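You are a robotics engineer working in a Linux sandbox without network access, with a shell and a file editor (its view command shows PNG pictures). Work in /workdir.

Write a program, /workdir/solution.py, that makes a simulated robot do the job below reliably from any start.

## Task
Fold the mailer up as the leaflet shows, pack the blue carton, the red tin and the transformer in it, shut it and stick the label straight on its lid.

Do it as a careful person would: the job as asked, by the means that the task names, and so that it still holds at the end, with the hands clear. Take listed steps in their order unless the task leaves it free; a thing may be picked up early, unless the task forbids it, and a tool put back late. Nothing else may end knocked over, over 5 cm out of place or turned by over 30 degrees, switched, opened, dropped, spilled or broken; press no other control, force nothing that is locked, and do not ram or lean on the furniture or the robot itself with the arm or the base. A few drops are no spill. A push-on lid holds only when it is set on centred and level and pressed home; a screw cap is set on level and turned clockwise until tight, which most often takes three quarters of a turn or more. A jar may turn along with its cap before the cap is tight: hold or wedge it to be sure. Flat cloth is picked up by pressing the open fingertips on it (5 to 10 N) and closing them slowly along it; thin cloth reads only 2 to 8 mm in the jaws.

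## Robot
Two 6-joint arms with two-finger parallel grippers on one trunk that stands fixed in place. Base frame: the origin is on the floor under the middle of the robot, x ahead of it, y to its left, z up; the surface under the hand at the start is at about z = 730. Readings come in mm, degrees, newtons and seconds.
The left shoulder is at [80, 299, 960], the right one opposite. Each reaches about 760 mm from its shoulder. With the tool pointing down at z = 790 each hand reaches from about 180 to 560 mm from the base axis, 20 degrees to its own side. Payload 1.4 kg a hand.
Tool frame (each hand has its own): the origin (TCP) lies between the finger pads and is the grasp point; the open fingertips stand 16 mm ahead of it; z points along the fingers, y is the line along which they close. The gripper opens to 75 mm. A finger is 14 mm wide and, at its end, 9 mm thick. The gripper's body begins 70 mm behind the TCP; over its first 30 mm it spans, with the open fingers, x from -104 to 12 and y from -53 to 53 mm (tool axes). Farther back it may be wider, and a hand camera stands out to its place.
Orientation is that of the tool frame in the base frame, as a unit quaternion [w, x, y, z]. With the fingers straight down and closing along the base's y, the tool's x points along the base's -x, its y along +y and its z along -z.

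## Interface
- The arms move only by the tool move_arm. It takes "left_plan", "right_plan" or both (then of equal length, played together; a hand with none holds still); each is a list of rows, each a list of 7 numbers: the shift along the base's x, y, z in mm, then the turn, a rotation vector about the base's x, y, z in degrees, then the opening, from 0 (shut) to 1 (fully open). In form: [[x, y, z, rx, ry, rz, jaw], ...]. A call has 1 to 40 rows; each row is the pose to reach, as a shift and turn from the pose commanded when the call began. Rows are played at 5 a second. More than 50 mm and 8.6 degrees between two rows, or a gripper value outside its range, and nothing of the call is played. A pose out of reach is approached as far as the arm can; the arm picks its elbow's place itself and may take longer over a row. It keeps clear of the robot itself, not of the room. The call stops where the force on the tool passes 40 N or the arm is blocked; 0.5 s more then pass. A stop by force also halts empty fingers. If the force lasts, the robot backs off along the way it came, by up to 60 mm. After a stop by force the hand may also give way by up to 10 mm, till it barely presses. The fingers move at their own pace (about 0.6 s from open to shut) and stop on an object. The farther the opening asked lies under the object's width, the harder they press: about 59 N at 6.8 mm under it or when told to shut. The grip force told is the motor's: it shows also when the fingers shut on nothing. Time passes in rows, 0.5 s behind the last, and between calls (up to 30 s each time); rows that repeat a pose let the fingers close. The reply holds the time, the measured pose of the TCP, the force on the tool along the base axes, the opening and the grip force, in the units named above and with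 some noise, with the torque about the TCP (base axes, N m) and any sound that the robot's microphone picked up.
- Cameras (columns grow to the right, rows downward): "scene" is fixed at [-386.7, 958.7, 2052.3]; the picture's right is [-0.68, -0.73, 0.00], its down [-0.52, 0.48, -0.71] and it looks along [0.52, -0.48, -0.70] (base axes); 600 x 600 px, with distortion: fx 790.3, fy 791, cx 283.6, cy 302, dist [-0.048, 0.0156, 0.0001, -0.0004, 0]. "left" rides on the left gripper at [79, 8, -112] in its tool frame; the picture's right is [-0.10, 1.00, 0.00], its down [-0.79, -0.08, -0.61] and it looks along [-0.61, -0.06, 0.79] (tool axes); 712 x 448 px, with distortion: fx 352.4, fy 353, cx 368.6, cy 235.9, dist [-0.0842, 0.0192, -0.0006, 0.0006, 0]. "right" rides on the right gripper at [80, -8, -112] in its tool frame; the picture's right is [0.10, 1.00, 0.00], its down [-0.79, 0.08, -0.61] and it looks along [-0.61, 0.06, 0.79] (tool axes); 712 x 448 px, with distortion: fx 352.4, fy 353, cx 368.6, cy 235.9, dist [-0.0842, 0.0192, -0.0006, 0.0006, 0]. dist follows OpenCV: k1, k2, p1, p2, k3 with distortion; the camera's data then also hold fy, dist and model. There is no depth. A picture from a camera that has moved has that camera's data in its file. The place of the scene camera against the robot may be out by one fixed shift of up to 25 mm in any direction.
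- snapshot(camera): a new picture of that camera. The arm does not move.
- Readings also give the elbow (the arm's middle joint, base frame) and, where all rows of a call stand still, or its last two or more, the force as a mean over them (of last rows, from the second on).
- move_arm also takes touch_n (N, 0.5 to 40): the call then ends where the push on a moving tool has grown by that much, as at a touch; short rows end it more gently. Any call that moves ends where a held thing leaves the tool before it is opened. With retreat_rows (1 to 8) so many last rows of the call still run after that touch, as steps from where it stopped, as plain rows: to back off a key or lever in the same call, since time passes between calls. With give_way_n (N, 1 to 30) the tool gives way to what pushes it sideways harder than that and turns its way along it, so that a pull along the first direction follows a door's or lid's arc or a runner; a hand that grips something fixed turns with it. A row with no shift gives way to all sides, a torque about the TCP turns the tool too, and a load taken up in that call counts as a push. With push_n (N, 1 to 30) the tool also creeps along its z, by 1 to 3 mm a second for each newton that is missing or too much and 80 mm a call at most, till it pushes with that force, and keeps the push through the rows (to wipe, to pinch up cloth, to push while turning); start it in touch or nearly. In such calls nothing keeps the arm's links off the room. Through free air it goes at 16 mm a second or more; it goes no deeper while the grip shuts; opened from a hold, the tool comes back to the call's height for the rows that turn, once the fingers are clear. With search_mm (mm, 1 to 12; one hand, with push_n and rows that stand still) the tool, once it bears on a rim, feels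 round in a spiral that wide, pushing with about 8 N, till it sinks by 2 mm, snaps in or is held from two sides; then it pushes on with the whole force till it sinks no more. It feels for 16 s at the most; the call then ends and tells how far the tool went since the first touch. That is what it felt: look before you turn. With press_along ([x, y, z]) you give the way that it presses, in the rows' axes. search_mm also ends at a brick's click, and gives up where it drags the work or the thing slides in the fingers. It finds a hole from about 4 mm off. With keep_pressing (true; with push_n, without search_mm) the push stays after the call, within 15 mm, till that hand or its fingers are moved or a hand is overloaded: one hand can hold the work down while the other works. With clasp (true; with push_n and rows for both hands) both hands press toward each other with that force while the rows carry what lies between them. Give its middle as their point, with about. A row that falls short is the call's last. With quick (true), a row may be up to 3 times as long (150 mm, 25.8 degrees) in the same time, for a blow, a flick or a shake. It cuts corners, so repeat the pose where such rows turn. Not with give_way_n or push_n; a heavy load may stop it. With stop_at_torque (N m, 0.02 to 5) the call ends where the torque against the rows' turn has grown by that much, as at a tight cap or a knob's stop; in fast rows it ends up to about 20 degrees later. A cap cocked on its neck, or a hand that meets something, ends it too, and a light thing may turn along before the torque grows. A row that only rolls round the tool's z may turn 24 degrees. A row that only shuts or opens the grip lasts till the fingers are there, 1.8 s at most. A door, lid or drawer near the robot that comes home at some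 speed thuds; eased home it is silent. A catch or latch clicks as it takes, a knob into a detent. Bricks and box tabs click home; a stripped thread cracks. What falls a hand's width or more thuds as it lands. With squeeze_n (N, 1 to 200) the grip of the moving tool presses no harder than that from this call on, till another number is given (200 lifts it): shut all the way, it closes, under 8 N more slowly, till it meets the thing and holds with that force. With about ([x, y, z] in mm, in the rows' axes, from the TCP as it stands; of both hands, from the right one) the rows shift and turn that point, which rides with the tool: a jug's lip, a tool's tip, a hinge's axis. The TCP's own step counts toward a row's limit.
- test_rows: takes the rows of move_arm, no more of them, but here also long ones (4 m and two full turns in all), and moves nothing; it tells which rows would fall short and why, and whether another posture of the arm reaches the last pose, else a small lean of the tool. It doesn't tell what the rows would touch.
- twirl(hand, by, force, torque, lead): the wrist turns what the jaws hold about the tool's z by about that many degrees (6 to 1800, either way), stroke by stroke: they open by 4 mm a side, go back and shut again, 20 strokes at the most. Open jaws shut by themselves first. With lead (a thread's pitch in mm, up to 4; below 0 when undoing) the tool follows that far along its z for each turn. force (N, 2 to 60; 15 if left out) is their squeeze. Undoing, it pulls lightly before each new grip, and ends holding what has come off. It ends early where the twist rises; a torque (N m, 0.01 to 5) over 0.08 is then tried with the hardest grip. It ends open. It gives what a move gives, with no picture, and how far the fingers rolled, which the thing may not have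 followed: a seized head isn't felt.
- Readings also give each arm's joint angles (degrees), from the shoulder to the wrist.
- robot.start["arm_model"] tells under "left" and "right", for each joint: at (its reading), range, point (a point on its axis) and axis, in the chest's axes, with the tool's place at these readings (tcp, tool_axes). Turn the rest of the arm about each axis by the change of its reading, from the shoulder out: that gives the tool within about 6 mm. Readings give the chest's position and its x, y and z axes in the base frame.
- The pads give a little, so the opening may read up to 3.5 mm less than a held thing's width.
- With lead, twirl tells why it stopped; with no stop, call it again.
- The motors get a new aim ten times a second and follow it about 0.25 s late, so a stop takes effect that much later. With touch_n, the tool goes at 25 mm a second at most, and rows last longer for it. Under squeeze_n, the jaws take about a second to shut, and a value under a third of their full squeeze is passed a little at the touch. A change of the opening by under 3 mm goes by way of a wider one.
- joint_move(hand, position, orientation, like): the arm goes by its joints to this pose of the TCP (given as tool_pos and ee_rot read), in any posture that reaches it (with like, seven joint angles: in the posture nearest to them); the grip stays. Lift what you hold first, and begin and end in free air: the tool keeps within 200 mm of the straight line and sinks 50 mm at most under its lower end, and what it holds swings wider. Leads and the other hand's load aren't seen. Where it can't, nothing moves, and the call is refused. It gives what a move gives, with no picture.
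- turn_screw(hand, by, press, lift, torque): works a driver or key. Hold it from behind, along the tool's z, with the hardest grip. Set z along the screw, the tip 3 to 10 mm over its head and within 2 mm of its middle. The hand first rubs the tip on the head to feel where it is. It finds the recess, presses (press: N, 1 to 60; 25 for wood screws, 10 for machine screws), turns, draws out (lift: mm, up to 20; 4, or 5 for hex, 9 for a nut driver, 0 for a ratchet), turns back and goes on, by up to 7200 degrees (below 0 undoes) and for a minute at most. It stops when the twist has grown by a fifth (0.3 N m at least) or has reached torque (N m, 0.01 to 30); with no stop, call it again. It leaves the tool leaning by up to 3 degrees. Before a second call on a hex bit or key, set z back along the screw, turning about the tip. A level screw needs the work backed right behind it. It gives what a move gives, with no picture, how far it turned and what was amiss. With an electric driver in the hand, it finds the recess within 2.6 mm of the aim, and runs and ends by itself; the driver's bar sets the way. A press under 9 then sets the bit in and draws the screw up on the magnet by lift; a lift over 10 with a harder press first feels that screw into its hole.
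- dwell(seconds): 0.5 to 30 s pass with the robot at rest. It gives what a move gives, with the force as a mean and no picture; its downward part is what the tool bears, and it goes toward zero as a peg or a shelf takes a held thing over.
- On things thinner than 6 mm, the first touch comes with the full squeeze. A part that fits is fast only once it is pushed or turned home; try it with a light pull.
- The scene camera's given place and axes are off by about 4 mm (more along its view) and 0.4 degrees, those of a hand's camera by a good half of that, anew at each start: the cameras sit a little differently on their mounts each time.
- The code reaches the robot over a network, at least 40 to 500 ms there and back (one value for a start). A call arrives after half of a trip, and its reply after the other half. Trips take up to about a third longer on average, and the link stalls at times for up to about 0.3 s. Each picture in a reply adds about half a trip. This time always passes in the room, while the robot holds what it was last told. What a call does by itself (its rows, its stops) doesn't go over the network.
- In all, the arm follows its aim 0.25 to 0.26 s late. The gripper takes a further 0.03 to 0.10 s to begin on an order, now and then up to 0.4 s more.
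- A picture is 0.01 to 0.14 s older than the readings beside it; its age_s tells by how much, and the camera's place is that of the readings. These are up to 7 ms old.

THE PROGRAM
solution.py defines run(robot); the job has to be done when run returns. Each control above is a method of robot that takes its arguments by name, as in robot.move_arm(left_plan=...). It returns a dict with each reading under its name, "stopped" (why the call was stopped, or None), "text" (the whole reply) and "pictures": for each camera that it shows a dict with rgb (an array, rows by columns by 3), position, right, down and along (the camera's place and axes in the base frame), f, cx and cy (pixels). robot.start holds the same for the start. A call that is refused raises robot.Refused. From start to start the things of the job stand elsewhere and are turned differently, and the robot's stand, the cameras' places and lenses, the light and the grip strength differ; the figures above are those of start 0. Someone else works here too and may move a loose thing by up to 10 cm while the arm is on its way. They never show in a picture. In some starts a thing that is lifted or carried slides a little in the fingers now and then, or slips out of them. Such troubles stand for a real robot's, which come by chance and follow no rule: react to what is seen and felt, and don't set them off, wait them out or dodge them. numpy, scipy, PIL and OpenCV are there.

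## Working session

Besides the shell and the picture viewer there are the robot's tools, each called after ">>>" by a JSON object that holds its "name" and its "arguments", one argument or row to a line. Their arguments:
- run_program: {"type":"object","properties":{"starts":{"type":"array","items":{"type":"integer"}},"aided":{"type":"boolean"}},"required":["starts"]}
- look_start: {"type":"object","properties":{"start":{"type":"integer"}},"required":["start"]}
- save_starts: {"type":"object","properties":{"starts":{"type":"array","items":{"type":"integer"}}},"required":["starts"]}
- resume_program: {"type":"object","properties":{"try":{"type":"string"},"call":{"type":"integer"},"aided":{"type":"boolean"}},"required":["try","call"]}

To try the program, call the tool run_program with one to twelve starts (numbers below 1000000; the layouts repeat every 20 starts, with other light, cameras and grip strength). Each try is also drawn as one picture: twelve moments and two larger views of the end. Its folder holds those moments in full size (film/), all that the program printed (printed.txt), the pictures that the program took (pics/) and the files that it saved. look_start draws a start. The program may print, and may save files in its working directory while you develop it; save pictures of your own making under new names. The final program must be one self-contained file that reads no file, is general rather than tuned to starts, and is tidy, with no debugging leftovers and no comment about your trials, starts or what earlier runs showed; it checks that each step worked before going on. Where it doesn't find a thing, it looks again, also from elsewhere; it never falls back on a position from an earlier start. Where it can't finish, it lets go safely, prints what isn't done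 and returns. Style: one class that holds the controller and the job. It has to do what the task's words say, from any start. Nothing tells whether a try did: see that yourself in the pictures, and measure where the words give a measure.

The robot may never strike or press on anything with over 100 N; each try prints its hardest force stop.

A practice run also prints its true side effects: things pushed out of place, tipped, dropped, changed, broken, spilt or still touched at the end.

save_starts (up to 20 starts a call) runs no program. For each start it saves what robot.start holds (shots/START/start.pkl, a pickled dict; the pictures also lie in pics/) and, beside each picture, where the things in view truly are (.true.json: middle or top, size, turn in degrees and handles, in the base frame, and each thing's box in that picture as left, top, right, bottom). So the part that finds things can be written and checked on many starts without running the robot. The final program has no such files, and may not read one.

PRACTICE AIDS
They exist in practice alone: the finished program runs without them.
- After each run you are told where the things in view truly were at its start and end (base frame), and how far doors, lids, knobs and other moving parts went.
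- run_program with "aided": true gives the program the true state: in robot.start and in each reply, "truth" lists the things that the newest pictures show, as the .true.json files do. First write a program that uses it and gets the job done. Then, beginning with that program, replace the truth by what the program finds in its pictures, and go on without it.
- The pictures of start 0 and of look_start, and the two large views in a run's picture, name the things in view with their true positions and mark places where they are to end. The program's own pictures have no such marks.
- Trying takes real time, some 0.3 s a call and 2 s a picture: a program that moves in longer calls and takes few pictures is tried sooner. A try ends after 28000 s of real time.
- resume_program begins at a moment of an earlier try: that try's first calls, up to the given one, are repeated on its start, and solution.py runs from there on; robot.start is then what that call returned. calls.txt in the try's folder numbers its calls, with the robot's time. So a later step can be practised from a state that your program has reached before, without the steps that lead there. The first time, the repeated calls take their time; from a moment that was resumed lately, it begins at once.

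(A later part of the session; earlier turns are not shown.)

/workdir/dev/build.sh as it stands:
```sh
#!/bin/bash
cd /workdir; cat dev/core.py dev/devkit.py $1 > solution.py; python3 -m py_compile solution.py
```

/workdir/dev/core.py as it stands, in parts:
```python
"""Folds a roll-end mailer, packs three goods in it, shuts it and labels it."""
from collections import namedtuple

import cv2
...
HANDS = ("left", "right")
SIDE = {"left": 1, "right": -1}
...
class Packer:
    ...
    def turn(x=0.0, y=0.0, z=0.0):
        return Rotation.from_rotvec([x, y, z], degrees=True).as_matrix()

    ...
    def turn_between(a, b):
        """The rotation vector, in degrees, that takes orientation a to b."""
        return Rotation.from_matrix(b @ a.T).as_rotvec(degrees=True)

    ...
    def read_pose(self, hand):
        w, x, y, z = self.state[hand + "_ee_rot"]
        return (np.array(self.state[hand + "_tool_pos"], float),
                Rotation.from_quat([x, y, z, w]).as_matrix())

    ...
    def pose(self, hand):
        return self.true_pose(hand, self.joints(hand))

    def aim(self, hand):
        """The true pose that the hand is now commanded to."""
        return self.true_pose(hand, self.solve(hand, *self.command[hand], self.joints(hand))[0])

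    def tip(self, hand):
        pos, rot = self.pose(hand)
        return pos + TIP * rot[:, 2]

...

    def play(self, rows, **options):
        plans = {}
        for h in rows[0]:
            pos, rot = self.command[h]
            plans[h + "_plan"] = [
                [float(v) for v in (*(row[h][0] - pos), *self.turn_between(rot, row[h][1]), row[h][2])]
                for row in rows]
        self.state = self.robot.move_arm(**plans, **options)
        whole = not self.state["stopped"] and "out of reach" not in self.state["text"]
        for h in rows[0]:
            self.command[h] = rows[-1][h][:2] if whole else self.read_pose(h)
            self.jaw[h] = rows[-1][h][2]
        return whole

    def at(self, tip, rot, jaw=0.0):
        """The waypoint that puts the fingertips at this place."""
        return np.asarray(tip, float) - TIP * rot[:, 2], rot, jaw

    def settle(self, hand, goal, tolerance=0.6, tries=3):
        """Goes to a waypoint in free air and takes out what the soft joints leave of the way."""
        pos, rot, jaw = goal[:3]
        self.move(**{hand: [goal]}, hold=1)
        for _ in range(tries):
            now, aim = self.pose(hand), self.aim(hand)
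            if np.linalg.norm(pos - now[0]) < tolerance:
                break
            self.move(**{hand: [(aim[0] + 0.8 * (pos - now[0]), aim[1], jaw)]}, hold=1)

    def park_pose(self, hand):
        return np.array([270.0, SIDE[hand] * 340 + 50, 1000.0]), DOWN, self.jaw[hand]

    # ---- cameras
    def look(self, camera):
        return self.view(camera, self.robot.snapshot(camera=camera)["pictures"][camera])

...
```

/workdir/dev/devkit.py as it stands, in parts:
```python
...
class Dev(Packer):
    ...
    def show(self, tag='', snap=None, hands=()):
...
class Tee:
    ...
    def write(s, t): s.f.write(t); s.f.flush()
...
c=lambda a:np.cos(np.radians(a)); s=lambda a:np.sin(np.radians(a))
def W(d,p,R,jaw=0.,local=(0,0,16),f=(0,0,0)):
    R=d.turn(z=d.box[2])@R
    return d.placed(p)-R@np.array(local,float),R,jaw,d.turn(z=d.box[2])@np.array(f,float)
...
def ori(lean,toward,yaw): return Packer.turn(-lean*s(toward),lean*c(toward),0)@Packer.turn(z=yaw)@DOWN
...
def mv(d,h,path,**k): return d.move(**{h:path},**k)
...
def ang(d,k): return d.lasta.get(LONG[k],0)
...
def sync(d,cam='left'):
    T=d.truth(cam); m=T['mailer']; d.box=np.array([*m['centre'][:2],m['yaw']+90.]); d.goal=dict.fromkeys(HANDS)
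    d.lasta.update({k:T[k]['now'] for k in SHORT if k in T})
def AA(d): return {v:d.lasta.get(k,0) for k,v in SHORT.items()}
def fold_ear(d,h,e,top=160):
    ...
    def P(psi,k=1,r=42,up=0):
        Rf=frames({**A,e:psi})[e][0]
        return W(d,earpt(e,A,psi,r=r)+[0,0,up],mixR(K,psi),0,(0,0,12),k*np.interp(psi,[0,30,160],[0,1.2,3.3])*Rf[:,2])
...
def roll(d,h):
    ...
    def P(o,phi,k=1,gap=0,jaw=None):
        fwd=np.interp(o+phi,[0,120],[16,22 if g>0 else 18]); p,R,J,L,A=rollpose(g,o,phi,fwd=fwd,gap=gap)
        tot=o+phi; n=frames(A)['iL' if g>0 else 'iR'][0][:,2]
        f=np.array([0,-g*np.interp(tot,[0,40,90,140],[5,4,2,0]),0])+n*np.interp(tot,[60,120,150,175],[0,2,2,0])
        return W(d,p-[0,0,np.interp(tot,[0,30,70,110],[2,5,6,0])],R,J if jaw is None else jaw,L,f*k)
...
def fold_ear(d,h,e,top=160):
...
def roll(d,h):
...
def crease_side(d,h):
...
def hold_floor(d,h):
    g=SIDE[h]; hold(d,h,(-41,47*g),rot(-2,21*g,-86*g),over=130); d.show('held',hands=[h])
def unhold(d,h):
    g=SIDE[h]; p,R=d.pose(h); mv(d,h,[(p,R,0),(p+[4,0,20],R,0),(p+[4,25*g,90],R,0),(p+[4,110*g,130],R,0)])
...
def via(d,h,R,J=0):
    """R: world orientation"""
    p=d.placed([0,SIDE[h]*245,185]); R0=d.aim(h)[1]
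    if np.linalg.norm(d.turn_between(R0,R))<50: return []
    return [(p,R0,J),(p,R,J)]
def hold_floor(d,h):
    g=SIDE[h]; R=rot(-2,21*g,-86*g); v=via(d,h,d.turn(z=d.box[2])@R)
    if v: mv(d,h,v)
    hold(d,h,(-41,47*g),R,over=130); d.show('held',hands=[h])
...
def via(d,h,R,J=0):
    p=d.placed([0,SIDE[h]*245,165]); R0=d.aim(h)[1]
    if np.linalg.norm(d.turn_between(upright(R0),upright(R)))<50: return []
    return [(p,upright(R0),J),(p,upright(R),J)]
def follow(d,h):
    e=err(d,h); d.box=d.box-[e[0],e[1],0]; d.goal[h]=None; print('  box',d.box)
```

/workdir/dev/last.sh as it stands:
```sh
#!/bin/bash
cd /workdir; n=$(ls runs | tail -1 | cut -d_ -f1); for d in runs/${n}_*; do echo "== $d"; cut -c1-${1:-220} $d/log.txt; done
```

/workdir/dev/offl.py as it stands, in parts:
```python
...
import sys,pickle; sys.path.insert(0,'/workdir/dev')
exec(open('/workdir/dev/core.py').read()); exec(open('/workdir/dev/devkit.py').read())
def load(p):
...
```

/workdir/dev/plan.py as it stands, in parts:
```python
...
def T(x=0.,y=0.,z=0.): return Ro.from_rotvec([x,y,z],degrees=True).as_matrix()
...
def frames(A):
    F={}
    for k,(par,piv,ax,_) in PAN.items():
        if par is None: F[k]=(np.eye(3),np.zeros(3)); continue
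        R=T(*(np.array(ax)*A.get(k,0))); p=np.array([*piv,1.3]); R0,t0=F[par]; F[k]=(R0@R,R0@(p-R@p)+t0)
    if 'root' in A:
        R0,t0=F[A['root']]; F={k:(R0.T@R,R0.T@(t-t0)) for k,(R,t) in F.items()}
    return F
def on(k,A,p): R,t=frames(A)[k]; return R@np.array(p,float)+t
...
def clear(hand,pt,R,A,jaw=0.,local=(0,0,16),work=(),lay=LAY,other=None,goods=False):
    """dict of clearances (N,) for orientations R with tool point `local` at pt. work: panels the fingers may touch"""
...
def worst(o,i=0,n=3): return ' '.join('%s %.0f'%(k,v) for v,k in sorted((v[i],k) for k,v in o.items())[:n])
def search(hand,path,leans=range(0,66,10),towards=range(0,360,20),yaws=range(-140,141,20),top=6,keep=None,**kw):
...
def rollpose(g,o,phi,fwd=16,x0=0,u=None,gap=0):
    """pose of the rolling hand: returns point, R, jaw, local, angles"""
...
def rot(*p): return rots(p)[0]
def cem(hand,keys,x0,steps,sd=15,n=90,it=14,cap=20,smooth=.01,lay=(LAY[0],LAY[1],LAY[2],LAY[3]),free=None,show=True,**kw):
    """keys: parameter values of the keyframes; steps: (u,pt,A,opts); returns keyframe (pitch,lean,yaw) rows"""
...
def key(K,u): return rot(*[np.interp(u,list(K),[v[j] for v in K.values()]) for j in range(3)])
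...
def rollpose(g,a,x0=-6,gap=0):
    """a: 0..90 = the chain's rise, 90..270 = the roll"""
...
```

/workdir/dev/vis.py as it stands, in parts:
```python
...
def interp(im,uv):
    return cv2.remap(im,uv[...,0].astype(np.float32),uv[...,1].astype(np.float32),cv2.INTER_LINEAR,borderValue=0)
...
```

View /workdir/start0/pics/000_scene.png

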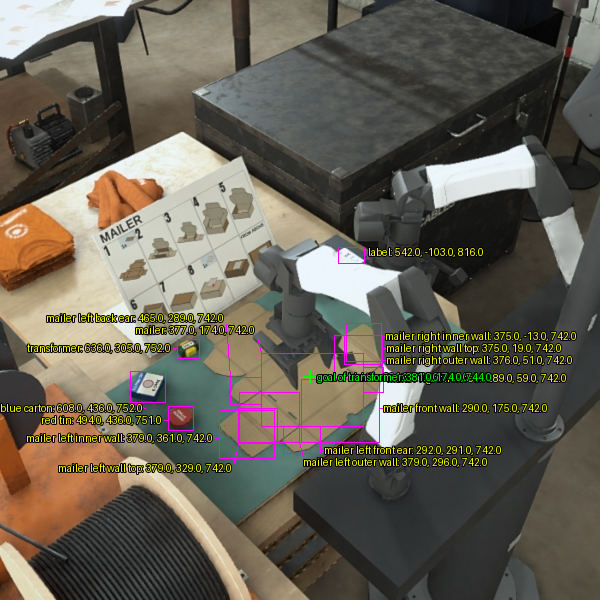

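```bash
cd /workdir; cat >> dev/devkit.py <<'EOF'
def zfix(d,h,n=2):
    g=d.goal[h]; off=0
    for _ in range(n):
        e=(g.pos+16*g.rot[:,2]-d.tip(h))[2]
        if abs(e)<.7: break
        off+=1.1*e; mv(d,h,[(g.pos+[0,0,off],g.rot,g.jaw,g.push)],hold=1); d.show('zfix %.1f'%off,hands=[h])
def front_wall(d,top=149):
    h='right'; y=25
    def G(b,f,jaw=0,depth=14,out=0):
        over=max(0,f-122); A={'root':'B','B':b,'F':f}; jaw=max(jaw,(3+over*.45)/75 if over else 0)
        p=on('F',A,(-117.5+depth-out*.7,y-out*.7,0)); n=frames(A)['F'][0][:,2]
        return W(d,p+[over*.1,0,0],d.turn(y=b+f-over-90)@ori(52,270,90),jaw,(0,max(1.3,37.5*jaw),16),np.array([4,0,-6])*min(1,over/8))
    mv(d,h,[G(52,3,1),G(52,3,.6),G(52,3,.25)]); mv(d,h,[G(52,3,0)],hold=3); d.show('pinched w%.1f'%d.state[h+'_width'],hands=[h])
    p,R=d.pose('left'); mv(d,'left',[(p,R,0),(p-30*R[:,2],R,0),(p-100*R[:,2]+[0,40,40],R,0)]); d.show('off',hands=[h])
    for part in (((45,12),(35,28),(25,45),(15,63),(6,80),(0,90),(0,100),(0,112),(0,122)),((0,127),(0,132),(0,138),(0,144),(0,top))):
        mv(d,h,[G(b,f) for b,f in part],hold=1); d.show('%s'%(part[-1],),hands=[h])
        if part[-1][1]==122: follow(d,h)
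    zfix(d,h)
    d.state=d.robot.dwell(seconds=8); d.show('held',hands=[h])
    mv(d,h,[G(0,f) for f in (144,138,130,123)]+[G(0,f,.08) for f in (112,100,90)]+[G(0,86,.2),G(0,85,.2),G(0,85,.2,out=50),G(0,85,.2,out=110)]); d.show('released',hands=[h])
    mv(d,h,[d.park_pose(h)]); d.show('F',snap='scene')
def back_wall(d,top=151):
    h='left'
    def E(B,a,jaw,out=0,ss=42):
        over=max(0,a-122); jaw=max(jaw,(3+over*.45)/75 if over else 0); n=frames({'B':B})['B'][0][:,2]
        p=on('eBL',{'B':B},(59+ss,108+out,1.3-1.3*(over>0)))
        return W(d,p-[over*.1,0,0],d.turn(y=90-a+over)@ori(32,90,90),jaw,(0,-37.5*jaw*(over>0),16),np.array([-4,0,-8])*min(1,over/8))
    q=E(40,80,1,60); mv(d,h,via(d,h,q[1],1)+[(q[0]+[0,0,60],*q[1:]),E(45,72,.8,40),E(45,72,.8,0)],hold=1); d.show('straddle',hands=[h])
    mv(d,h,[E(45,72,.5),E(45,72,.3),E(50,72,.2),E(56,72,.14),E(62,72,.1),E(68,72,.06),E(72,72,0)],hold=3); d.show('pinched w%.1f'%d.state[h+'_width'],hands=[h])
    for part in ((80,90,100,111,122),(127,132,138,144,top)):
        mv(d,h,[E(a,a,0) for a in part],hold=1); d.show('%s'%(part[-1],),hands=[h])
        if part[-1]==122: follow(d,h)
    zfix(d,h)
    d.state=d.robot.dwell(seconds=8); d.show('held',hands=[h])
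    mv(d,h,[E(a,a,0) for a in (144,138,130,123,118,110,100,90,85)]+[E(85,85,.2),E(85,85,.4),E(85,85,.4,70)]); d.show('released',hands=[h])
EOF
cat > dev/e20.py <<'EOF'
def main(robot):
    d = Dev(robot,'/workdir/runs/038_start9/s57.pkl')
    front_wall(d); sync(d); back_wall(d); sync(d); print(d.box,AA(d))
    hold_floor(d,'left')
    for e in ('eBR','eFR'): fold_ear(d,'right',e,155)
    unhold(d,'left'); p,R=d.aim('right'); mv(d,'right',[(p+[0,-20,60],R,0)]); hold_floor(d,'right')
    for e in ('eBL','eFL'): fold_ear(d,'left',e,155)
    crease_side(d,'left'); roll(d,'left'); d.look('left'); d.look('right')
EOF
dev/build.sh dev/e20.py
```

```text
(no output)
```

>>> {"name": "resume_program", "arguments": {
  "try": "038_start9",
  "call": 57,
  "aided": true
}}

```text
start 9: the program ran to its end; ended at 150 s after 21 calls; force stops 0; side effects: spares box left back ear is still touched; picture: runs/056_start9/film.png
truly, at the start (base frame, mm): mailer middle [324.0, 65.0, 742.0], turned -90.0 degrees; blue carton middle [545.0, 303.0, 752.0], turned 91.0 degrees; mailer inside top [328.0, 65.0, 744.0], turned -90.0 degrees; red tin middle [370.0, 329.0, 751.0], turned -144.0 degrees; transformer middle [545.0, 369.0, 752.0], turned 177.0 degrees; label middle [492.0, -210.0, 816.0], turned -90.0 degrees; mailer right front ear middle [237.0, -51.0, 742.0], turned to -0.0 degrees (shut 90.0, open 0.0); mailer right outer wall middle [324.0, -58.0, 742.0], turned to 0.0 degrees (shut 90.0, open 0.0); mailer right wall top middle [324.0, -90.0, 742.0], turned to -0.0 degrees (shut 90.0, open 0.0); mailer right inner wall middle [324.0, -122.0, 742.0], turned to -0.0 degrees (shut 90.0, open 0.0); mailer left inner wall middle [324.0, 252.0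, 742.0], turned to -0.0 degrees (shut 90.0, open 0.0); mailer front wall middle [236.0, 65.0, 742.0], turned to 0.0 degrees (shut 90.0, open 0.0); mailer left wall top middle [324.0, 220.0, 742.0], turned to -0.0 degrees (shut 90.0, open 0.0); mailer right back ear middle [411.0, -51.0, 742.0], turned to 0.0 degrees (shut 90.0, open 0.0); mailer left outer wall middle [324.0, 187.0, 742.0], turned to 0.0 degrees (shut 90.0, open 0.0); packing board middle [394.0, 65.0, 735.0], turned -90.0 degrees
truly, at the end (base frame, mm): mailer middle [323.0, 59.0, 743.0], turned -88.0 degrees; blue carton middle [545.0, 303.0, 752.0], turned 91.0 degrees; mailer inside top [327.0, 59.0, 744.0], turned -88.0 degrees; transformer middle [545.0, 369.0, 752.0], turned 177.0 degrees; label middle [492.0, -210.0, 816.0], turned -90.0 degrees; mailer left back ear middle [364.0, 176.0, 767.0], turned to -0.1 degrees (shut 90.0, open 0.0); mailer left outer wall middle [319.0, 181.0, 743.0], turned to 0.0 degrees (shut 90.0, open 0.0); mailer left wall top middle [318.0, 213.0, 743.0], turned to 0.5 degrees (shut 90.0, open 0.0); mailer left lid wing middle [319.0, 162.0, 844.0], turned to 0.4 degrees (shut 90.0, open 0.0); mailer left inner wall middle [317.0, 245.0, 743.0], turned to -0.4 degrees (shut 90.0, open 0.0); mailer left front ear middle [256.0, 172.0, 770.0], turned to -0.9 degrees (shut 90.0, open 0.0); mailer back wall middle [367.0, 60.0, 768.0], turned to 120.3 degrees (shut 90.0, open 0.0); packing board middle [394.0, 65.0, 735.0], turned -90.0 degrees; mailer lid middle [324.0, 59.0, 843.0], turned to -0.2 degrees (shut 90.0, open 0.0); mailer front wall middle [261.0, 56.0, 771.0], turned to 82.9 degrees (shut 90.0, open 0.0); mailer tuck flap middle [282.0, 57.0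, 914.0], turned to -0.0 degrees (shut 90.0, open 0.0)
truly, parts that move: mailer right front ear turns from 90 (shut) to 0 (open) degrees: -0 at the start, -9.4 to -0 on the way, -1.4 at the end; mailer right outer wall turns from 90 (shut) to 0 (open) degrees: 0 at the start, 0 to 1.1 on the way, 0.1 at the end; mailer right wall top turns from 90 (shut) to 0 (open) degrees: -0 at the start, -0 to -0 on the way, -0 at the end; mailer right inner wall turns from 90 (shut) to 0 (open) degrees: -0 at the start, -0 to -0 on the way, -0 at the end; mailer left inner wall turns from 90 (shut) to 0 (open) degrees: -0 at the start, -0.5 to 0.1 on the way, -0.4 at the end; mailer front wall turns from 90 (shut) to 0 (open) degrees: 0 at the start, 0 to 140.8 on the way, 82.9 at the end; mailer left wall top turns from 90 (shut) to 0 (open) degrees: -0 at the start, -0 to 1.4 on the way, 0.5 at the end; mailer right back ear turns from 90 (shut) to 0 (open) degrees: 0 at the start, 0 to 0.8 on the way, 0.8 at the end
```

```bash
cd /workdir; dev/last.sh
```

```text
== runs/056_start9
pinched w2.1 #59 M(348,63,789) y0 t52 B=51.4 r err[0.6 0.6 0.7] F[ 0.6 -0.7  0.3]
off #60 M(349,63,789) y0 t52 eFR=-3.4 oL=0.6 oR=1.1 r err[0.5 0.3 0.3] F[ 0.3 -0.5  1.4]
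(0, 122) #61 M(330,67,743) y0 t0 F=119 B=39.9 r err[-5.4 -2.8 -1.8] F[-1.1 -1.2  2.9]
  box [335.   67.1  -0.3]
(0, 149) #62 M(330,67,742) y0 t0 F=138 eFL=-4.6 eFR=-4.7 oR=0 r err[ 3.7  1.2 -3. ] F[ 0.1 -1.1  7.5]
zfix -3.3 #63 F=139 eFL=-6.1 eFR=-6.2 r err[ 3.6  1.1 -5.2] F[-3.4 -2.5 10.3]
zfix -5.3 #64 F=140 eFL=-7.9 eFR=-7.9 r err[ 3.7  0.6 -6.2] F[-4.  -4.2 11.6]
held #65 eFL=-9.4 eFR=-9.4 r err[ 3.4  0.5 -6.1] F[-1.9 -2.9  9.9]
released #66 M(330,66,742) y-1 t0 F=83.7 eFR=-1.4 eBR=0.8 r err[-1.9 -2.   1.7] F[ 1.4  2.4 -0.9]
F #68 B=38.9 lid=-0.2 eFL=-0.9
straddle #71  l err[ 2.6 -1.   3. ] F[ 2.4 -0.3 -1.3]
pinched w4.8 #72 M(319,59,743) y3 t0 B=57.9 eBL=-4.6 l err[0.5 1.  0.7] F[ 2.4  0.6 -1.4]
122 #73 M(318,58,744) y3 t1 B=94.2 eBL=-5.6 oL=1.5 l err[-5.3  3.6 -9.8] F[-2.1  5.8  9.7]
  box [335.3  62.4  -1. ]
151 #74 M(329,59,743) y1 t0 F=83 B=133 lid=0.9 eBL=1.9 oL=-1.3 tL=1.4 l err[-4.3 -0.2 -2.4] F[ 1.5 -0.1  8.5]
zfix -2.6 #75  l err[-4.5  0.2 -3.5] F[3.2 1.2 8.3]
zfix -3.6 #76 M(328,59,743) y1 t0 B=134 eBL=0.5 oL=-0.4 l err[-5.   0.4 -3.5] F[1.3 2.  8.9]
held #77 M(328,59,742) y1 t0 tL=0.5 l err[-5.   0.4 -3.3] F[ 0.5  2.2 10.1]
   ! 150.4 stopped in row 5 (left hand): the held thing left the tool; the commanded pose is now the measured one
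ABORT #78 M(323,59,743) y2 t0 B=120 lid=-0.2 l err[34.4 69.9 12.2] F[0.3 0.4 1.6] r err[0. 0. 0.] F[-0.8  0.   0. ]
, in main
    front_wall(d); sync(d); back_wall(d); sync(d); print(d.box,AA(d))
  File "solution.py", line 817, in back_wall
    mv(d,h,[E(a,a,0) for a in (144,138,130,123,118,110,100,90,85)]+[E(85,85,.2),E(85,85,.4),E(85,85,.4,70)]); d.show('released',hands=[h])
  File "solution.py", line 521, in mv
    def mv(d,h,path,**k): return d.move(**{h:path},**k)
  File "solution.py", line 172, in move
    if not self.play(rows[:40], **options):
  File "solution.py", line 600, in play2
    ok=_play(self,rows,**o)
  File "solution.py", line 478, in play
    if not ok and getattr(self,'strict',True) and 'touch_n' not in o: self.show('ABORT', hands=HANDS); raise RuntimeError('stop')
RuntimeError: stop

real 71 s
```

```bash
cd /workdir
python3 - <<'EOF'
import re
s=open('dev/core.py').read()
old=s[s.index("    def play(self, rows, **options):"):s.index("    def at(self, tip")]
new='''    def play(self, rows, **options):
        """Plays rows of commanded poses, and goes on where card leaving the jaws has cut the call short."""
        for _ in range(4):
            plans = {}
            for h in rows[0]:
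                pos, rot = self.command[h]
                plans[h + "_plan"] = [
                    [float(v) for v in (*(row[h][0] - pos), *self.turn_between(rot, row[h][1]), row[h][2])]
                    for row in rows]
            self.state = self.robot.move_arm(**plans, **options)
            if not self.state["stopped"] and "out of reach" not in self.state["text"]:
                for h, (pos, rot, jaw) in rows[-1].items():
                    self.command[h], self.jaw[h] = (pos, rot), jaw
                return True
            named = re.search(r"in row (\\d+)", self.state["text"])
            rest = rows[int(named.group(1)) - 1:] if named else rows[-1:]
            rest = [{**{h: (*self.command[h], self.jaw[h]) for h in HANDS}, **row} for row in rest]
            for h in HANDS:
                self.command[h], self.jaw[h] = self.read_pose(h), rest[0][h][2]
            if "left the tool" not in str(self.state["stopped"]):
                break
            rows = [{h: self.part_way(self.command[h], rest[0][h], k / 3) for h in HANDS} for k in (1, 2)] + rest
            if len(rows) > 40:
                return self.play(rows[:20], **options) and self.play(rows[20:], **options)
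        return False

    def part_way(self, start, end, share):
        turn = self.turn(*(share * self.turn_between(start[1], end[1])))
        return start[0] + share * (end[0] - start[0]), turn @ start[1], end[2]

'''
s=s.replace(old,new).replace("from collections import namedtuple\n","import re\nfrom collections import namedtuple\n")
open('dev/core.py','w').write(s)
EOF
grep -n "stopped" runs/056_start9/calls.txt | head -3; tail -3 runs/056_start9/calls.txt | cut -c1-300
cat > /tmp/p.py <<'EOF'
import sys; sys.path.insert(0,'/workdir/dev')
from plan import *
for B,a in((40,72),(60,72),(80,80)):
    A={'F':86,'B':B}
    pF=on('F',A,(-103.5,25,0)); RF=T(y=-4)@ori(52,270,90)
    o=clear('left',on('eBL',A,(101,108,1.3)),T(y=90-a)@ori(32,90,90),A,jaw=.8 if B<80 else 0,work={'eBL':0},other=('right',pF,RF,0))
    print(worst(o,0,5))
    print('  r',worst(clear('right',pF,RF,A,work={'F':0}),0,4))
EOF
python3 /tmp/p.py
```

```text
76 140.2 s move_arm
77 148.8 s dwell
78 150.4 s move_arm
wL 11 joint 12 boardf 28 eBL 30 board 31
  r eFR -1 F 4 shelf 32 oR 43
wL 13 joint 16 flap 27 lid 28 eBL 33
  r eFR -1 F 4 shelf 32 oR 43
eBL 6 wL 9 flap 12 lid 18 B 20
  r eFR -1 F 4 shelf 32 oR 43
```

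```bash
cd /workdir; cat >> dev/devkit.py <<'EOF'
def walls(d):
    h='right'; y=25
    def G(b,f,jaw=0,depth=14,out=0,mid=False):
        over=max(0,f-122); A={'root':'B','B':b,'F':f}; jaw=max(jaw,(3+over*.45)/75 if over else 0)
        p=on('F',A,(-117.5+depth-out*.7,y-out*.7,0))
        return W(d,p+[over*.1,0,0],d.turn(y=b+f-over-90)@ori(52,270,90),jaw,(0,1.3 if mid else max(1.3,37.5*jaw),16),np.array([4,0,-7])*min(1,over/8))
    mv(d,h,[G(52,3,1),G(52,3,.6),G(52,3,.25)]); mv(d,h,[G(52,3,0)],hold=3); d.show('pinched w%.1f'%d.state[h+'_width'],hands=[h])
    p,R=d.pose('left'); mv(d,'left',[(p,R,0),(p-30*R[:,2],R,0),(p-100*R[:,2]+[0,40,40],R,0)]); d.show('off',hands=[h])
    mv(d,h,[G(b,f) for b,f in ((45,12),(35,28),(25,45),(15,63),(6,80),(0,90),(0,100),(0,112),(0,122))],hold=1); d.show('122',hands=[h]); follow(d,h)
    mv(d,h,[G(0,f) for f in (127,132,138,144,149)],hold=1); d.show('top',hands=[h])
    d.state=d.robot.dwell(seconds=8); d.show('held',hands=[h])
    mv(d,h,[G(0,f,.22) for f in (144,138,130,123,116,109,102,96,90,85,80,75)],hold=2); d.show('eased',hands=[h]); sync(d,'right'); print(AA(d)['F'])
    mv(d,h,[G(0,88,j,mid=True) for j in (.22,.15,.08,0)],hold=3); d.show('repinched w%.1f'%d.state[h+'_width'],hands=[h])
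    h='left'
    def E(B,a,jaw,out=0,ss=42,edge=False):
        over=max(0,a-122); jaw=max(jaw,(3+over*.45)/75 if over else 0); edge=edge or over>0
        p=on('eBL',{'B':B},(59+ss,108+out,1.3-1.3*edge))
        return W(d,p-[over*.1,0,0],d.turn(y=90-a+over)@ori(32,90,90),jaw,(0,-37.5*jaw*edge,16),np.array([-4,0,-6])*min(1,over/8))
    q=E(40,80,1,60); mv(d,h,via(d,h,q[1],1)+[(q[0]+[0,0,60],*q[1:]),E(45,72,.8,40),E(45,72,.8,0)],hold=1); d.show('straddle',hands=[h])
    mv(d,h,[E(40,72,.6,edge=True),E(50,72,.45,edge=True),E(60,72,.3,edge=True),E(70,74,.2,edge=True),E(80,80,.12,edge=True),E(82,82,0)],hold=3); d.show('pinched w%.1f'%d.state[h+'_width'],hands=HANDS)
    mv(d,'right',[G(0,88,.1,mid=True),G(0,94,.22),G(0,100,.22),G(0,94,.22),G(0,88,.22),G(0,88,.22,mid=True),G(0,88,.22,out=50,mid=True),G(0,88,.22,out=110,mid=True)]); d.show('F free',hands=HANDS)
    mv(d,'right',[d.park_pose('right')])
    mv(d,h,[E(a,a,0) for a in (90,100,111,122)],hold=1); d.show('122',hands=[h]); follow(d,h)
    mv(d,h,[E(a,a,0) for a in (127,132,138,145)],hold=1); d.show('top',hands=[h])
    d.state=d.robot.dwell(seconds=10); d.show('held',hands=[h])
    mv(d,h,[E(a,a,.25,edge=True) for a in (140,134,128,122,116,110,104,98,92,86,80,74)],hold=2); d.show('eased',hands=[h])
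    mv(d,h,[E(82,82,.4),E(82,82,.4,70)]); d.show('released',hands=[h])
EOF
cat > dev/e20.py <<'EOF'
def main(robot):
    d = Dev(robot,'/workdir/runs/038_start9/s57.pkl')
    walls(d); sync(d); print(d.box,AA(d))
    hold_floor(d,'left')
    for e in ('eBR','eFR'): fold_ear(d,'right',e,155)
    unhold(d,'left'); p,R=d.aim('right'); mv(d,'right',[(p+[0,-20,60],R,0)]); hold_floor(d,'right')
    for e in ('eBL','eFL'): fold_ear(d,'left',e,155)
    crease_side(d,'left'); roll(d,'left'); d.look('left'); d.look('right')
EOF
dev/build.sh dev/e20.py
```

```text
(no output)
```

>>> {"name": "resume_program", "arguments": {
  "try": "038_start9",
  "call": 57,
  "aided": true
}}

```text
start 9: the program ran to its end; ended at 252 s after 58 calls; force stops 0; side effects: spares box is still touched; picture: runs/057_start9/film.png
truly, at the start (base frame, mm): mailer middle [324.0, 65.0, 742.0], turned -90.0 degrees; blue carton middle [545.0, 303.0, 752.0], turned 91.0 degrees; mailer inside top [328.0, 65.0, 744.0], turned -90.0 degrees; red tin middle [370.0, 329.0, 751.0], turned -144.0 degrees; transformer middle [545.0, 369.0, 752.0], turned 177.0 degrees; label middle [492.0, -210.0, 816.0], turned -90.0 degrees; mailer right front ear middle [237.0, -51.0, 742.0], turned to -0.0 degrees (shut 90.0, open 0.0); mailer right outer wall middle [324.0, -58.0, 742.0], turned to 0.0 degrees (shut 90.0, open 0.0); mailer right wall top middle [324.0, -90.0, 742.0], turned to -0.0 degrees (shut 90.0, open 0.0); mailer right inner wall middle [324.0, -122.0, 742.0], turned to -0.0 degrees (shut 90.0, open 0.0); mailer left inner wall middle [324.0, 252.0, 742.0], turned to -0.0 degrees (shut 90.0, open 0.0); mailer front wall middle [236.0, 65.0, 742.0], turned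 to 0.0 degrees (shut 90.0, open 0.0); mailer left wall top middle [324.0, 220.0, 742.0], turned to -0.0 degrees (shut 90.0, open 0.0); mailer right back ear middle [411.0, -51.0, 742.0], turned to 0.0 degrees (shut 90.0, open 0.0); mailer left outer wall middle [324.0, 187.0, 742.0], turned to 0.0 degrees (shut 90.0, open 0.0); packing board middle [394.0, 65.0, 735.0], turned -90.0 degrees
truly, at the end (base frame, mm): mailer middle [324.0, 63.0, 742.0], turned -87.0 degrees; blue carton middle [545.0, 303.0, 752.0], turned 91.0 degrees; mailer inside top [328.0, 63.0, 744.0], turned -87.0 degrees; red tin middle [370.0, 329.0, 751.0], turned -144.0 degrees; transformer middle [545.0, 369.0, 752.0], turned 177.0 degrees; label middle [492.0, -210.0, 816.0], turned -90.0 degrees; mailer right front ear middle [288.0, -30.0, 776.0], turned to 87.0 degrees (shut 90.0, open 0.0); mailer front wall middle [258.0, 60.0, 770.0], turned to 76.1 degrees (shut 90.0, open 0.0); mailer left inner wall middle [314.0, 247.0, 757.0], turned to 2.8 degrees (shut 90.0, open 0.0); mailer right outer wall middle [330.0, -59.0, 743.0], turned to 0.1 degrees (shut 90.0, open 0.0); mailer left wall top middle [315.0, 218.0, 745.0], turned to 20.1 degrees (shut 90.0, open 0.0); mailer right back ear middle [374.0, -30.0, 778.0], turned to 77.1 degrees (shut 90.0, open 0.0); mailer right wall top middle [332.0, -91.0, 743.0], turned to 0.0 degrees (shut 90.0, open 0.0); mailer back wall middle [393.0, 67.0, 770.0], turned to 68.2 degrees (shut 90.0, open 0.0); packing board middle [394.0, 65.0, 735.0], turned -90.0 degrees; mailer left outer wall middle [317.0, 186.0, 743.0], turned to 0.8 degrees (shut 90.0, open 0.0)
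truly, parts that move: mailer right front ear turns from 90 (shut) to 0 (open) degrees: -0 at the start, -5.2 to 168.9 on the way, 87 at the end; mailer right outer wall turns from 90 (shut) to 0 (open) degrees: 0 at the start, 0 to 1.1 on the way, 0.1 at the end; mailer right wall top turns from 90 (shut) to 0 (open) degrees: -0 at the start, -0 to -0 on the way, 0 at the end; mailer right inner wall turns from 90 (shut) to 0 (open) degrees: -0 at the start, -0 to -0 on the way, 0 at the end; mailer left inner wall turns from 90 (shut) to 0 (open) degrees: -0 at the start, -0 to 15.2 on the way, 2.8 at the end; mailer front wall turns from 90 (shut) to 0 (open) degrees: 0 at the start, 0 to 138.3 on the way, 76.1 at the end; mailer left wall top turns from 90 (shut) to 0 (open) degrees: -0 at the start, -0 to 44.2 on the way, 20.1 at the end; mailer right back ear turns from 90 (shut) to 0 (open) degrees: 0 at the start, 0 to 151.3 on the way, 77.1 at the end
```

```bash
cd /workdir; dev/last.sh
```

```text
== runs/057_start9
pinched w2.1 #59 M(348,62,789) y0 t52 B=51.3 r err[0.4 0.8 1.3] F[ 0.3 -0.4  0.6]
off #60 M(349,63,789) y0 t52 eFR=-3.5 oL=0.6 oR=1.1 r err[0.1 0.6 0.9] F[ 0.5 -0.3  1.5]
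122 #61 M(329,67,743) y0 t0 F=119 B=39.9 r err[-5.3 -2.7 -1.5] F[-1.9 -0.2  3. ]
  box [335.   67.   -0.3]
top #62 M(333,66,742) y-1 t0 F=138 eFL=-4.2 eFR=-4.4 oR=0.1 r err[ 2.6  1.4 -1.6] F[0.2 0.  8.3]
held #63 eFL=-5.2 eFR=-5.2 r err[ 2.6  1.3 -1.5] F[-0.3 -1.2  6.8]
eased #64 M(339,66,742) y-1 t0 F=73.4 eFL=-1.1 eFR=-2.1 r err[ 0.7 -0.1  1.2] F[ 1.6  1.6 -1.7]
73.4
repinched w2.2 #66 M(336,67,743) y0 t0 F=86.6 B=37.7 eFR=-4.4 r err[-2.5 -1.5 -2. ] F[-0.3  1.2  2.1]
straddle #68 M(336,66,743) y-1 t0 lid=-0.5 l err[ 1.1 -0.1  1.6] F[ 2.9  1.2 -2. ]
pinched w1.8 #69 M(335,66,744) y0 t1 F=88.3 B=80.5 lid=0.6 l err[ 0.3  0.4 -0.1] F[ 2.8 -0.6 -1. ] r err[-1.6 -1.  -1.6] F[ 0.5 -0.1  2.1]
F free #70 F=81.8 eFR=-1.1 l err[ 0.5  0.5 -0.2] F[1.6 0.8 0.3] r err[ 0.  -2.1  0.3] F[ 0.9  1.4 -1.4]
122 #72 M(333,66,745) y-1 t2 B=119 eBL=0.8 l err[-0.3  0.5 -1.9] F[-0.4  0.   2.6]
  box [339.3  65.5  -1. ]
top #73 M(327,65,743) y2 t0 B=130 l err[-0.2  0.3 -0.5] F[ 1.9 -0.5  6.6]
held #74 M(327,65,742) y2 t0 B=133 l err[1.3 0.2 0.3] F[ 1.1 -0.4  5.6]
eased #75 M(323,63,742) y3 t0 B=71.3 eBL=-0.8 l err[ 0.4  0.4 -1.9] F[-1.9 -0.4  0.5]
released #76 eBL=-1.5 l err[-0.6  0.9 -0.2] F[-2.2 -1.4  1.8]
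[323.  63.   3.] {'F': 81.8, 'B': 71.1, 'lid': 0.5, 'flap': -0.0, 'wL': 0.2, 'wR': 0, 'eFL': -1.0, 'eFR': -1.1, 'eBL': -1.5, 'eBR': 0, 'oL': 0.0, 'tL': 0.6, 'iL': -0.0, 'oR': 0.1, 'tR': 0, 'iR': 0}
  hold [-42.2  48.8   1.4] [-1.7, 2.1, 26.9]
held #79  l err[ 1.2 -1.8 -0.7] F[-1.7  2.1 26.9]
at #80 wR=0.7 eBR=1.4 r err[-0.1  0.2  0.9] F[ 2.9 -1.9  0.5]
eBR 45 #81 eBR=55.9 r err[ 1.7 -1.2 -0.7] F[ 3.1 -0.9 -2.6]
eBR 90 #82 eBR=96.6 r err[ 4.2 -2.6  0.6] F[ 1.4  0.3 -1.3]
eBR 155 #83 B=61.3 eBR=151 r err[-1.4  0.7 -0.6] F[-1.6 -1.9  2.4]
rel #85 eBR=77.2 r err[0.1 0.1 0.1] F[-0.4  0.9 -1.4]
at #86  r err[ 2.7 -0.8  1.6] F[-1.5 -1.5  2.4]
eFR 45 #87 F=83.3 eFR=45.5 r err[0.7 0.1 1.2] F[-0.2 -0.7  1.5]
eFR 90 #88 eFR=98.1 r err[-0.7 -1.5 -1.6] F[-1.6 -3.1  1.2]
eFR 155 #89 F=77.6 eFR=169 r err[ 4.8 -0.8 -0. ] F[-1.8 -1.7  2.1]
rel #91 eFR=87 r err[ 0.9 -0.5  1.1] F[ 1.3  0.2 -2.2]
  hold [-42.2 -48.8   0.4] [-0.5, -0.9, 24.0]
held #94  r err[1.2 1.7 0.3] F[-0.5 -0.9 24. ]
at #95 eBL=4.8 l err[-0.1 -1.5  0.5] F[ 2.   0.7 -1.1]
eBL 45 #96 eBL=49.9 l err[0.2 0.  1.2] F[ 1.  -0.5 -1. ]
eBL 90 #97 eBL=93 l err[1.  0.2 0.4] F[ 1.3  0.4 -2.2]
eBL 155 #98 B=68.2 eBL=157 l err[-2.8 -0.7 -1.2] F[-0.9  0.7  2.2]
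rel #100 eBL=80.3 l err[ 1.  -0.9 -0.2] F[-0.8 -0.5 -1.1]
at #101  l err[ 1.2  0.5 -0.6] F[-0.7  0.3  0.6]
eFL 45 #102 eFL=43 l err[1.3 0.2 0.4] F[-2.   0.8  0.6]
eFL 90 #103 eFL=95.1 l err[-0.7  1.1 -1.5] F[-0.6  1.3  0.2]
eFL 155 #104 F=76.1 eFL=166 l err[ 4.3 -0.1  0.8] F[-0.7  1.4  2.2]
rel #106 eFL=85.3 l err[-0.3 -0.4  1.6] F[ 1.  -0.5 -1.8]
first #111 M(324,63,742) y3 t0 oL=7.7 tL=6 iL=5.4 l err[0.3 2.8 0.6] F[-0.3  3.5 -1.6]
down #112 oL=0.1 tL=0.9 iL=1
second #113 oL=7.9 tL=44.2 iL=15.2 l err[-0.  -0.6  0.5] F[ 0.4  2.9 -0.2]
back #114 oL=0.8 tL=20.1 iL=2.8 l err[ 1.3 -0.3 -0.4] F[ 1.2 -0.4  0.6]
   ! 252.4 left SHORT: row 6 (row 6: the arm would meet the robot's body; short by 3.0 mm and 9.0 degrees)
ABORT #115  l err[  3.6 -31.8 -16.1] F[-1.2 -1.   0.4] r err[ 1.1  1.  -0.1] F[-2.5 -1.  22.2]

  File "solution.py", line 869, in main
    crease_side(d,'left'); roll(d,'left'); d.look('left'); d.look('right')
  File "solution.py", line 749, in roll
    p,R,J,f=P(-4,40,out=26); mv(d,h,[(p-25*R[:,2],R,J),(p,R,J),P(-4,40,out=10)]); d.show('under',hands=[h])
  File "solution.py", line 538, in mv
    def mv(d,h,path,**k): return d.move(**{h:path},**k)
  File "solution.py", line 173, in move
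    if not self.play(rows[:40], **options):
  File "solution.py", line 617, in play2
    ok=_play(self,rows,**o)
  File "solution.py", line 495, in play
    if not ok and getattr(self,'strict',True) and 'touch_n' not in o: self.show('ABORT', hands=HANDS); raise RuntimeError('stop')
RuntimeError: stop

real 222 s
```

```bash
cd /workdir
cat > /tmp/p.py <<'EOF'
import sys; sys.path.insert(0,'/workdir/dev')
from plan import *
E={'eFL':85,'eBL':80,'eFR':85,'eBR':80}
for o,phi,out in((-4,40,26),(-4,40,10),(8,40,0),(32,40,0),(60,40,0),(85,55,0),(85,90,0),(85,115,0),(86,150,0),(90,180,0)):
    p,R,J,L,A=rollpose(1,o,phi,gap=2); A={**A,**E,'F':83,'B':90}
    print(o,phi,p,J*75,worst(clear('left',p+[0,out,0],R,A,J,L,work={'iL':0,'oL':0,'tL':0},goods=True),0,5))
print('push B')
for B in (60,75,92):
    p,R,J,L,A=rollpose(1,85,110,gap=2); A={**A,**E,'F':83,'B':B}
    oth=('left',p-R@np.array(L)+R@[0,0,16],R,J)
    pt=on('B',A,(59+38,-78,-4.5))
    for k in((20,-60,68),(10,-55,80),(10,-60,70),(5,-62,75),(0,-60,70)):
        print(B,k,worst(clear('right',pt,rot(*k),A,0,(0,3.75,14),work={'B':0},other=oth),0,5))
print('push F')
for F in (70,92):
    A['F']=F;A['B']=65; pt=on('F',A,(-59-48,-50,-4.5))
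    for k in((-2,-21,86),(-10,-30,86),(-15,-40,86),(0,-40,86)):
        print(F,k,worst(clear('right',pt,rot(*k),A,0,(0,-3.75,14),work={'F':0},other=oth),0,5))
EOF
python3 /tmp/p.py
```

```text
-4 40 [ -6.  191.8  17.9] 0.0 goods -1 shelf 16 iL 24 boardf 25 board 38
-4 40 [ -6.  191.8  17.9] 0.0 goods 5 iL 8 shelf 16 boardf 25 board 38
8 40 [ -6.  186.2  38.1] 0.0 iL 2 shelf 15 goods 30 boardf 45 tL 48
32 40 [ -6.  163.2  72.8] 0.0 iL 10 shelf 13 tL 47 joint 47 wL 49
60 40 [ -6.  121.4  97.4] 0.0 iL 14 shelf 26 wL 32 tL 43 joint 44
85 55 [-6.  68.3 94.3] 18.520353729410413 flap 6 wL 7 iL 14 lid 18 shelf 21
85 90 [-6.  52.9 72. ] 53.39675097330984 wL -4 flap 0 lid 2 eBL 7 shelf 9
85 115 [-6.  51.1 52.2] 45.8177973017533 wL -10 lid -0 flap 0 eBL 1 shelf 5
86 150 [-6.  61.9 28.7] 31.514664669159988 wL -3 shelf -1 lid 0 eBL 3 flap 4
90 180 [-6.  80.2 19.8] 12.350000000000023 flap -7 shelf -4 lid 1 wL 1 eBL 3
push B
60 (20, -60, 68) wR -15 eBR 5 B 5 lid 8 joint 14
60 (10, -55, 80) wR -14 B 1 lid 3 eBR 3 flap 13
60 (10, -60, 70) wR -13 B 3 eBR 4 lid 5 board 15
60 (5, -62, 75) wR -15 B 2 eBR 2 board 4 lid 6
60 (0, -60, 70) wR -13 B 1 eBR 2 lid 5 board 10
75 (20, -60, 68) wR -14 B 7 eBR 7 lid 12 flap 20
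75 (10, -55, 80) wR -9 lid 3 B 5 eBR 6 flap 9
75 (10, -60, 70) wR -15 eBR 6 B 6 lid 9 flap 18
75 (5, -62, 75) wR -7 B 5 eBR 6 lid 7 board 9
75 (0, -60, 70) wR -12 B 4 eBR 5 lid 6 board 15
92 (20, -60, 68) wR -1 eBR 8 B 8 lid 16 board 29
92 (10, -55, 80) wR -15 lid 5 B 8 eBR 8 flap 8
92 (10, -60, 70) wR -11 B 7 eBR 7 lid 13 board 23
92 (5, -62, 75) wR -14 B 7 eBR 7 lid 12 board 12
92 (0, -60, 70) wR -13 B 7 eBR 7 lid 12 flap 17
push F
70 (-2, -21, 86) F 6 shelf 13 eFR 33 arm 44 floor 58
70 (-10, -30, 86) shelf 2 F 5 eFR 29 joint 55 floor 57
70 (-15, -40, 86) shelf -5 F 5 eFR 24 joint 37 floor 57
70 (0, -40, 86) F 2 shelf 17 eFR 23 joint 50 floor 57
92 (-2, -21, 86) F 8 shelf 31 eFR 33 arm 44 floor 58
92 (-10, -30, 86) F 9 shelf 19 eFR 28 floor 57 joint 59
92 (-15, -40, 86) F 9 shelf 13 eFR 23 joint 41 floor 56
92 (0, -40, 86) F 6 eFR 24 shelf 34 joint 55 floor 57
```

```bash
cd /workdir; cat > /tmp/p.py <<'EOF'
import sys; sys.path.insert(0,'/workdir/dev')
from plan import *
E={'eFL':85,'eBL':80,'eFR':85,'eBR':80}
p,R,J,L,A0=rollpose(1,85,110,gap=2); oth=('left',p-R@np.array(L)+R@[0,0,16],R,J)
for s_,y in((38,-80),(28,-82),(45,-84)):
  st=[]
  for B in (60,75,92):
    A={**A0,**E,'F':83,'B':B}; st.append((B,on('B',A,(59+s_,y,-4.5)),A))
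  cem('right',[60,92],[(30,-60,60),(20,-60,68)],st,local=(0,3.75,14),work={'B':0},other=oth,it=16)
print('roller')
for x0 in (-6,-14,-20):
  st=[]
  for o,phi in((85,90),(85,115),(86,150),(90,180)):
    p,R,J,L,A=rollpose(1,o,phi,x0=x0,gap=2); A={**A,**E,'F':85,'B':88}
    print(x0,phi,[(pt,worst(clear('left',p,T(y=23-pt)@R,A,J,L,work={'iL':0,'oL':0,'tL':0,'eBL':0,'eFL':0}),0,3)) for pt in (17,20,23)])
EOF
python3 /tmp/p.py
```

```text
cost 321 {60: (-27, -67, -2), 92: (24, -68, 59)}
  60: eBR 3 feeder 7 | 75: wR 0 eBR 5 | 92: eBR 7 B 10
cost 472 {60: (-31, -53, 89), 92: (22, -61, 54)}
  60: eBR 1 B 5 | 75: wR -7 B 2 | 92: eBR 7 wR 9
cost 235 {60: (-7, -68, 25), 92: (24, -69, 59)}
  60: wR 3 eBR 4 | 75: wR 4 eBR 5 | 92: eBR 6 B 12
roller
-6 90 [(17, 'wL -8 lid -3 flap -2'), (20, 'wL -4 flap 1 lid 1'), (23, 'wL -2 flap 6 lid 7')]
-6 115 [(17, 'wL -15 lid -7 flap -2'), (20, 'wL -10 lid -0 flap 1'), (23, 'wL -5 shelf 5 lid 6')]
-6 150 [(17, 'wL -10 flap -8 lid -7'), (20, 'wL -4 lid -1 flap 1'), (23, 'shelf -1 wL 1 lid 5')]
-6 180 [(17, 'flap -20 lid -7 wL -7'), (20, 'flap -11 lid -1 wL -1'), (23, 'shelf -4 flap -0 eBL 5')]
-14 90 [(17, 'wL -4 flap 3 lid 3'), (20, 'wL -0 shelf 6 lid 8'), (23, 'shelf 1 wL 3 iL 13')]
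-14 115 [(17, 'wL -7 lid 1 flap 5'), (20, 'wL -2 shelf 1 lid 8'), (23, 'shelf -3 wL 3 oL 10')]
-14 150 [(17, 'flap -3 wL -2 shelf 0'), (20, 'shelf -5 wL 4 lid 7'), (23, 'shelf -9 wL 9 oL 9')]
-14 180 [(17, 'flap -14 shelf -2 lid 1'), (20, 'shelf -7 flap -4 lid 7'), (23, 'shelf -12 flap 7 eFL 7')]
-20 90 [(17, 'wL 1 shelf 6 flap 8'), (20, 'shelf 0 wL 4 iL 13'), (23, 'shelf -5 wL 8 iL 13')]
-20 115 [(17, 'shelf -1 wL -1 lid 7'), (20, 'shelf -5 wL 4 oL 10'), (23, 'shelf -9 wL 9 oL 10')]
-20 150 [(17, 'shelf -6 flap 2 wL 4'), (20, 'shelf -11 wL 9 oL 9'), (23, 'shelf -15 oL 9 eFL 10')]
-20 180 [(17, 'flap -9 shelf -8 lid 7'), (20, 'shelf -13 flap 2 eFL 7'), (23, 'shelf -18 eFL 8 iL 8')]
```

```bash
cd /workdir; cat >> dev/plan.py <<'EOF'
def rollpose(g,o,phi,x0=-9,gap=0,pitch=22):
    k='L' if g>0 else 'R'; t=min(90,phi*.75); A={'o'+k:o,'t'+k:t,'i'+k:phi-t}; a=o+phi
    lam=np.interp(a,[60,130,180,225,255,270],[42,32,30,17,5,0])
    R=rot(-np.interp(a,[70,170],[8,pitch]),g*lam,0)
    tip=on('i'+k,A,(x0,g*(158.5+np.interp(a,[130,240,270],[38,42,40])),-4.5))
    w=np.interp(a,[125,160],[0,1])*np.clip(((94.3+gap-g*tip[1])-3.75*c(lam)+np.interp(a,[150,200],[12,0]))/c(lam),0,75)
    return tip,R,w/75,(0,-g*(w/2+3.75),12),A
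EOF
cat >> dev/devkit.py <<'EOF'
from plan import key
def rollP(d,g,o,phi,gap=2,jaw=None,out=0):
    k='L' if g>0 else 'R'
    p,R,J,L,A=rollpose(g,o,phi,gap=gap); n=frames(A)['i'+k][0][:,2]
    f=n*np.interp(o+phi,[30,60,130,240,265],[0,2,2.5,3,0]); f[1]*=np.interp(o+phi,[100,130],[1,0])
    return W(d,p+[0,g*out,0],R,J if jaw is None else jaw,L,f)
def roll1(d,h):
    g=SIDE[h]; k='L' if g>0 else 'R'; P=lambda *a,**kw:rollP(d,g,*a,**kw)
    p,R,J,f=P(-4,40,out=26); mv(d,h,[(p-25*R[:,2],R,J),(p,R,J),P(-4,40,out=10)]); d.show('under',hands=[h])
    for part in (((0,40),(8,40),(18,40),(32,40),(46,40),(60,40)),((75,40),(84,44),(85,55)),((85,72),(85,90)),((85,102),(85,112))):
        mv(d,h,[P(*q) for q in part],step=12); d.show('%s'%(part[-1],),hands=[h])
        if ang(d,'o'+k)<min(part[-1][0],90)-35: raise RuntimeError('lost')
def upright_walls(d):
    h='right'; R=rot(-2,-25,86); p,R0=d.pose(h)
    PF=lambda a,up=0:W(d,on('F',{'F':a},(-59-46,-55,-4.5))+[0,0,up],R,0,(0,-3.75,14))
    mv(d,h,[(p,R0,0),(p+[8,0,20],R0,0),(p+[8,-20,75],R0,0),PF(55,45),PF(60)]); d.show('before F',hands=[h])
    mv(d,h,[PF(a) for a in (70,80,88,93)],hold=1); d.show('F up',hands=HANDS)
    K={60:(-7,-68,25),92:(24,-69,59)}
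    PB=lambda a,out=0,up=0:W(d,on('B',{'B':a},(59+45,-82-out,-4.5))+[0,0,up],key(K,a),0,(0,3.75,14))
    mv(d,h,[PF(80),PF(70),PF(66,50),W(d,[-40,-170,120],R),PB(50,90,50),PB(45,50),PB(48)]); d.show('before B',hands=HANDS)
    mv(d,h,[PB(a) for a in (60,70,80,86,92)],hold=1); d.show('B up',hands=HANDS)
def roll2(d,h):
    g=SIDE[h]; P=lambda *a,**kw:rollP(d,g,*a,**kw)
    for part in (((85,125),(85,135)),((86,150),(88,162)),((89,172),)):
        mv(d,h,[P(*q) for q in part],step=12); d.show('%s'%(part[-1],),hands=[h])
    mv(d,h,[P(90,180,jaw=.15,gap=0),P(90,180,jaw=0,gap=0)],hold=4); d.show('squeezed w%.1f'%d.state[h+'_width'],hands=[h])
    p,R,J,f=P(90,180,jaw=.3,gap=0); mv(d,h,[(p,R,J),(p,R,J),(p-90*R[:,2],R,J)]); d.show('off')
EOF
cat > dev/e21.py <<'EOF'
def main(robot):
    d = Dev(robot,'/workdir/runs/057_start9/s114.pkl'); g=d.goal; sync(d); d.goal=g; print(d.box,AA(d))
    roll1(d,'left'); upright_walls(d); d.look('scene'); roll2(d,'left'); d.look('left'); d.look('scene')
EOF
dev/build.sh dev/e21.py
```

```text
(no output)
```

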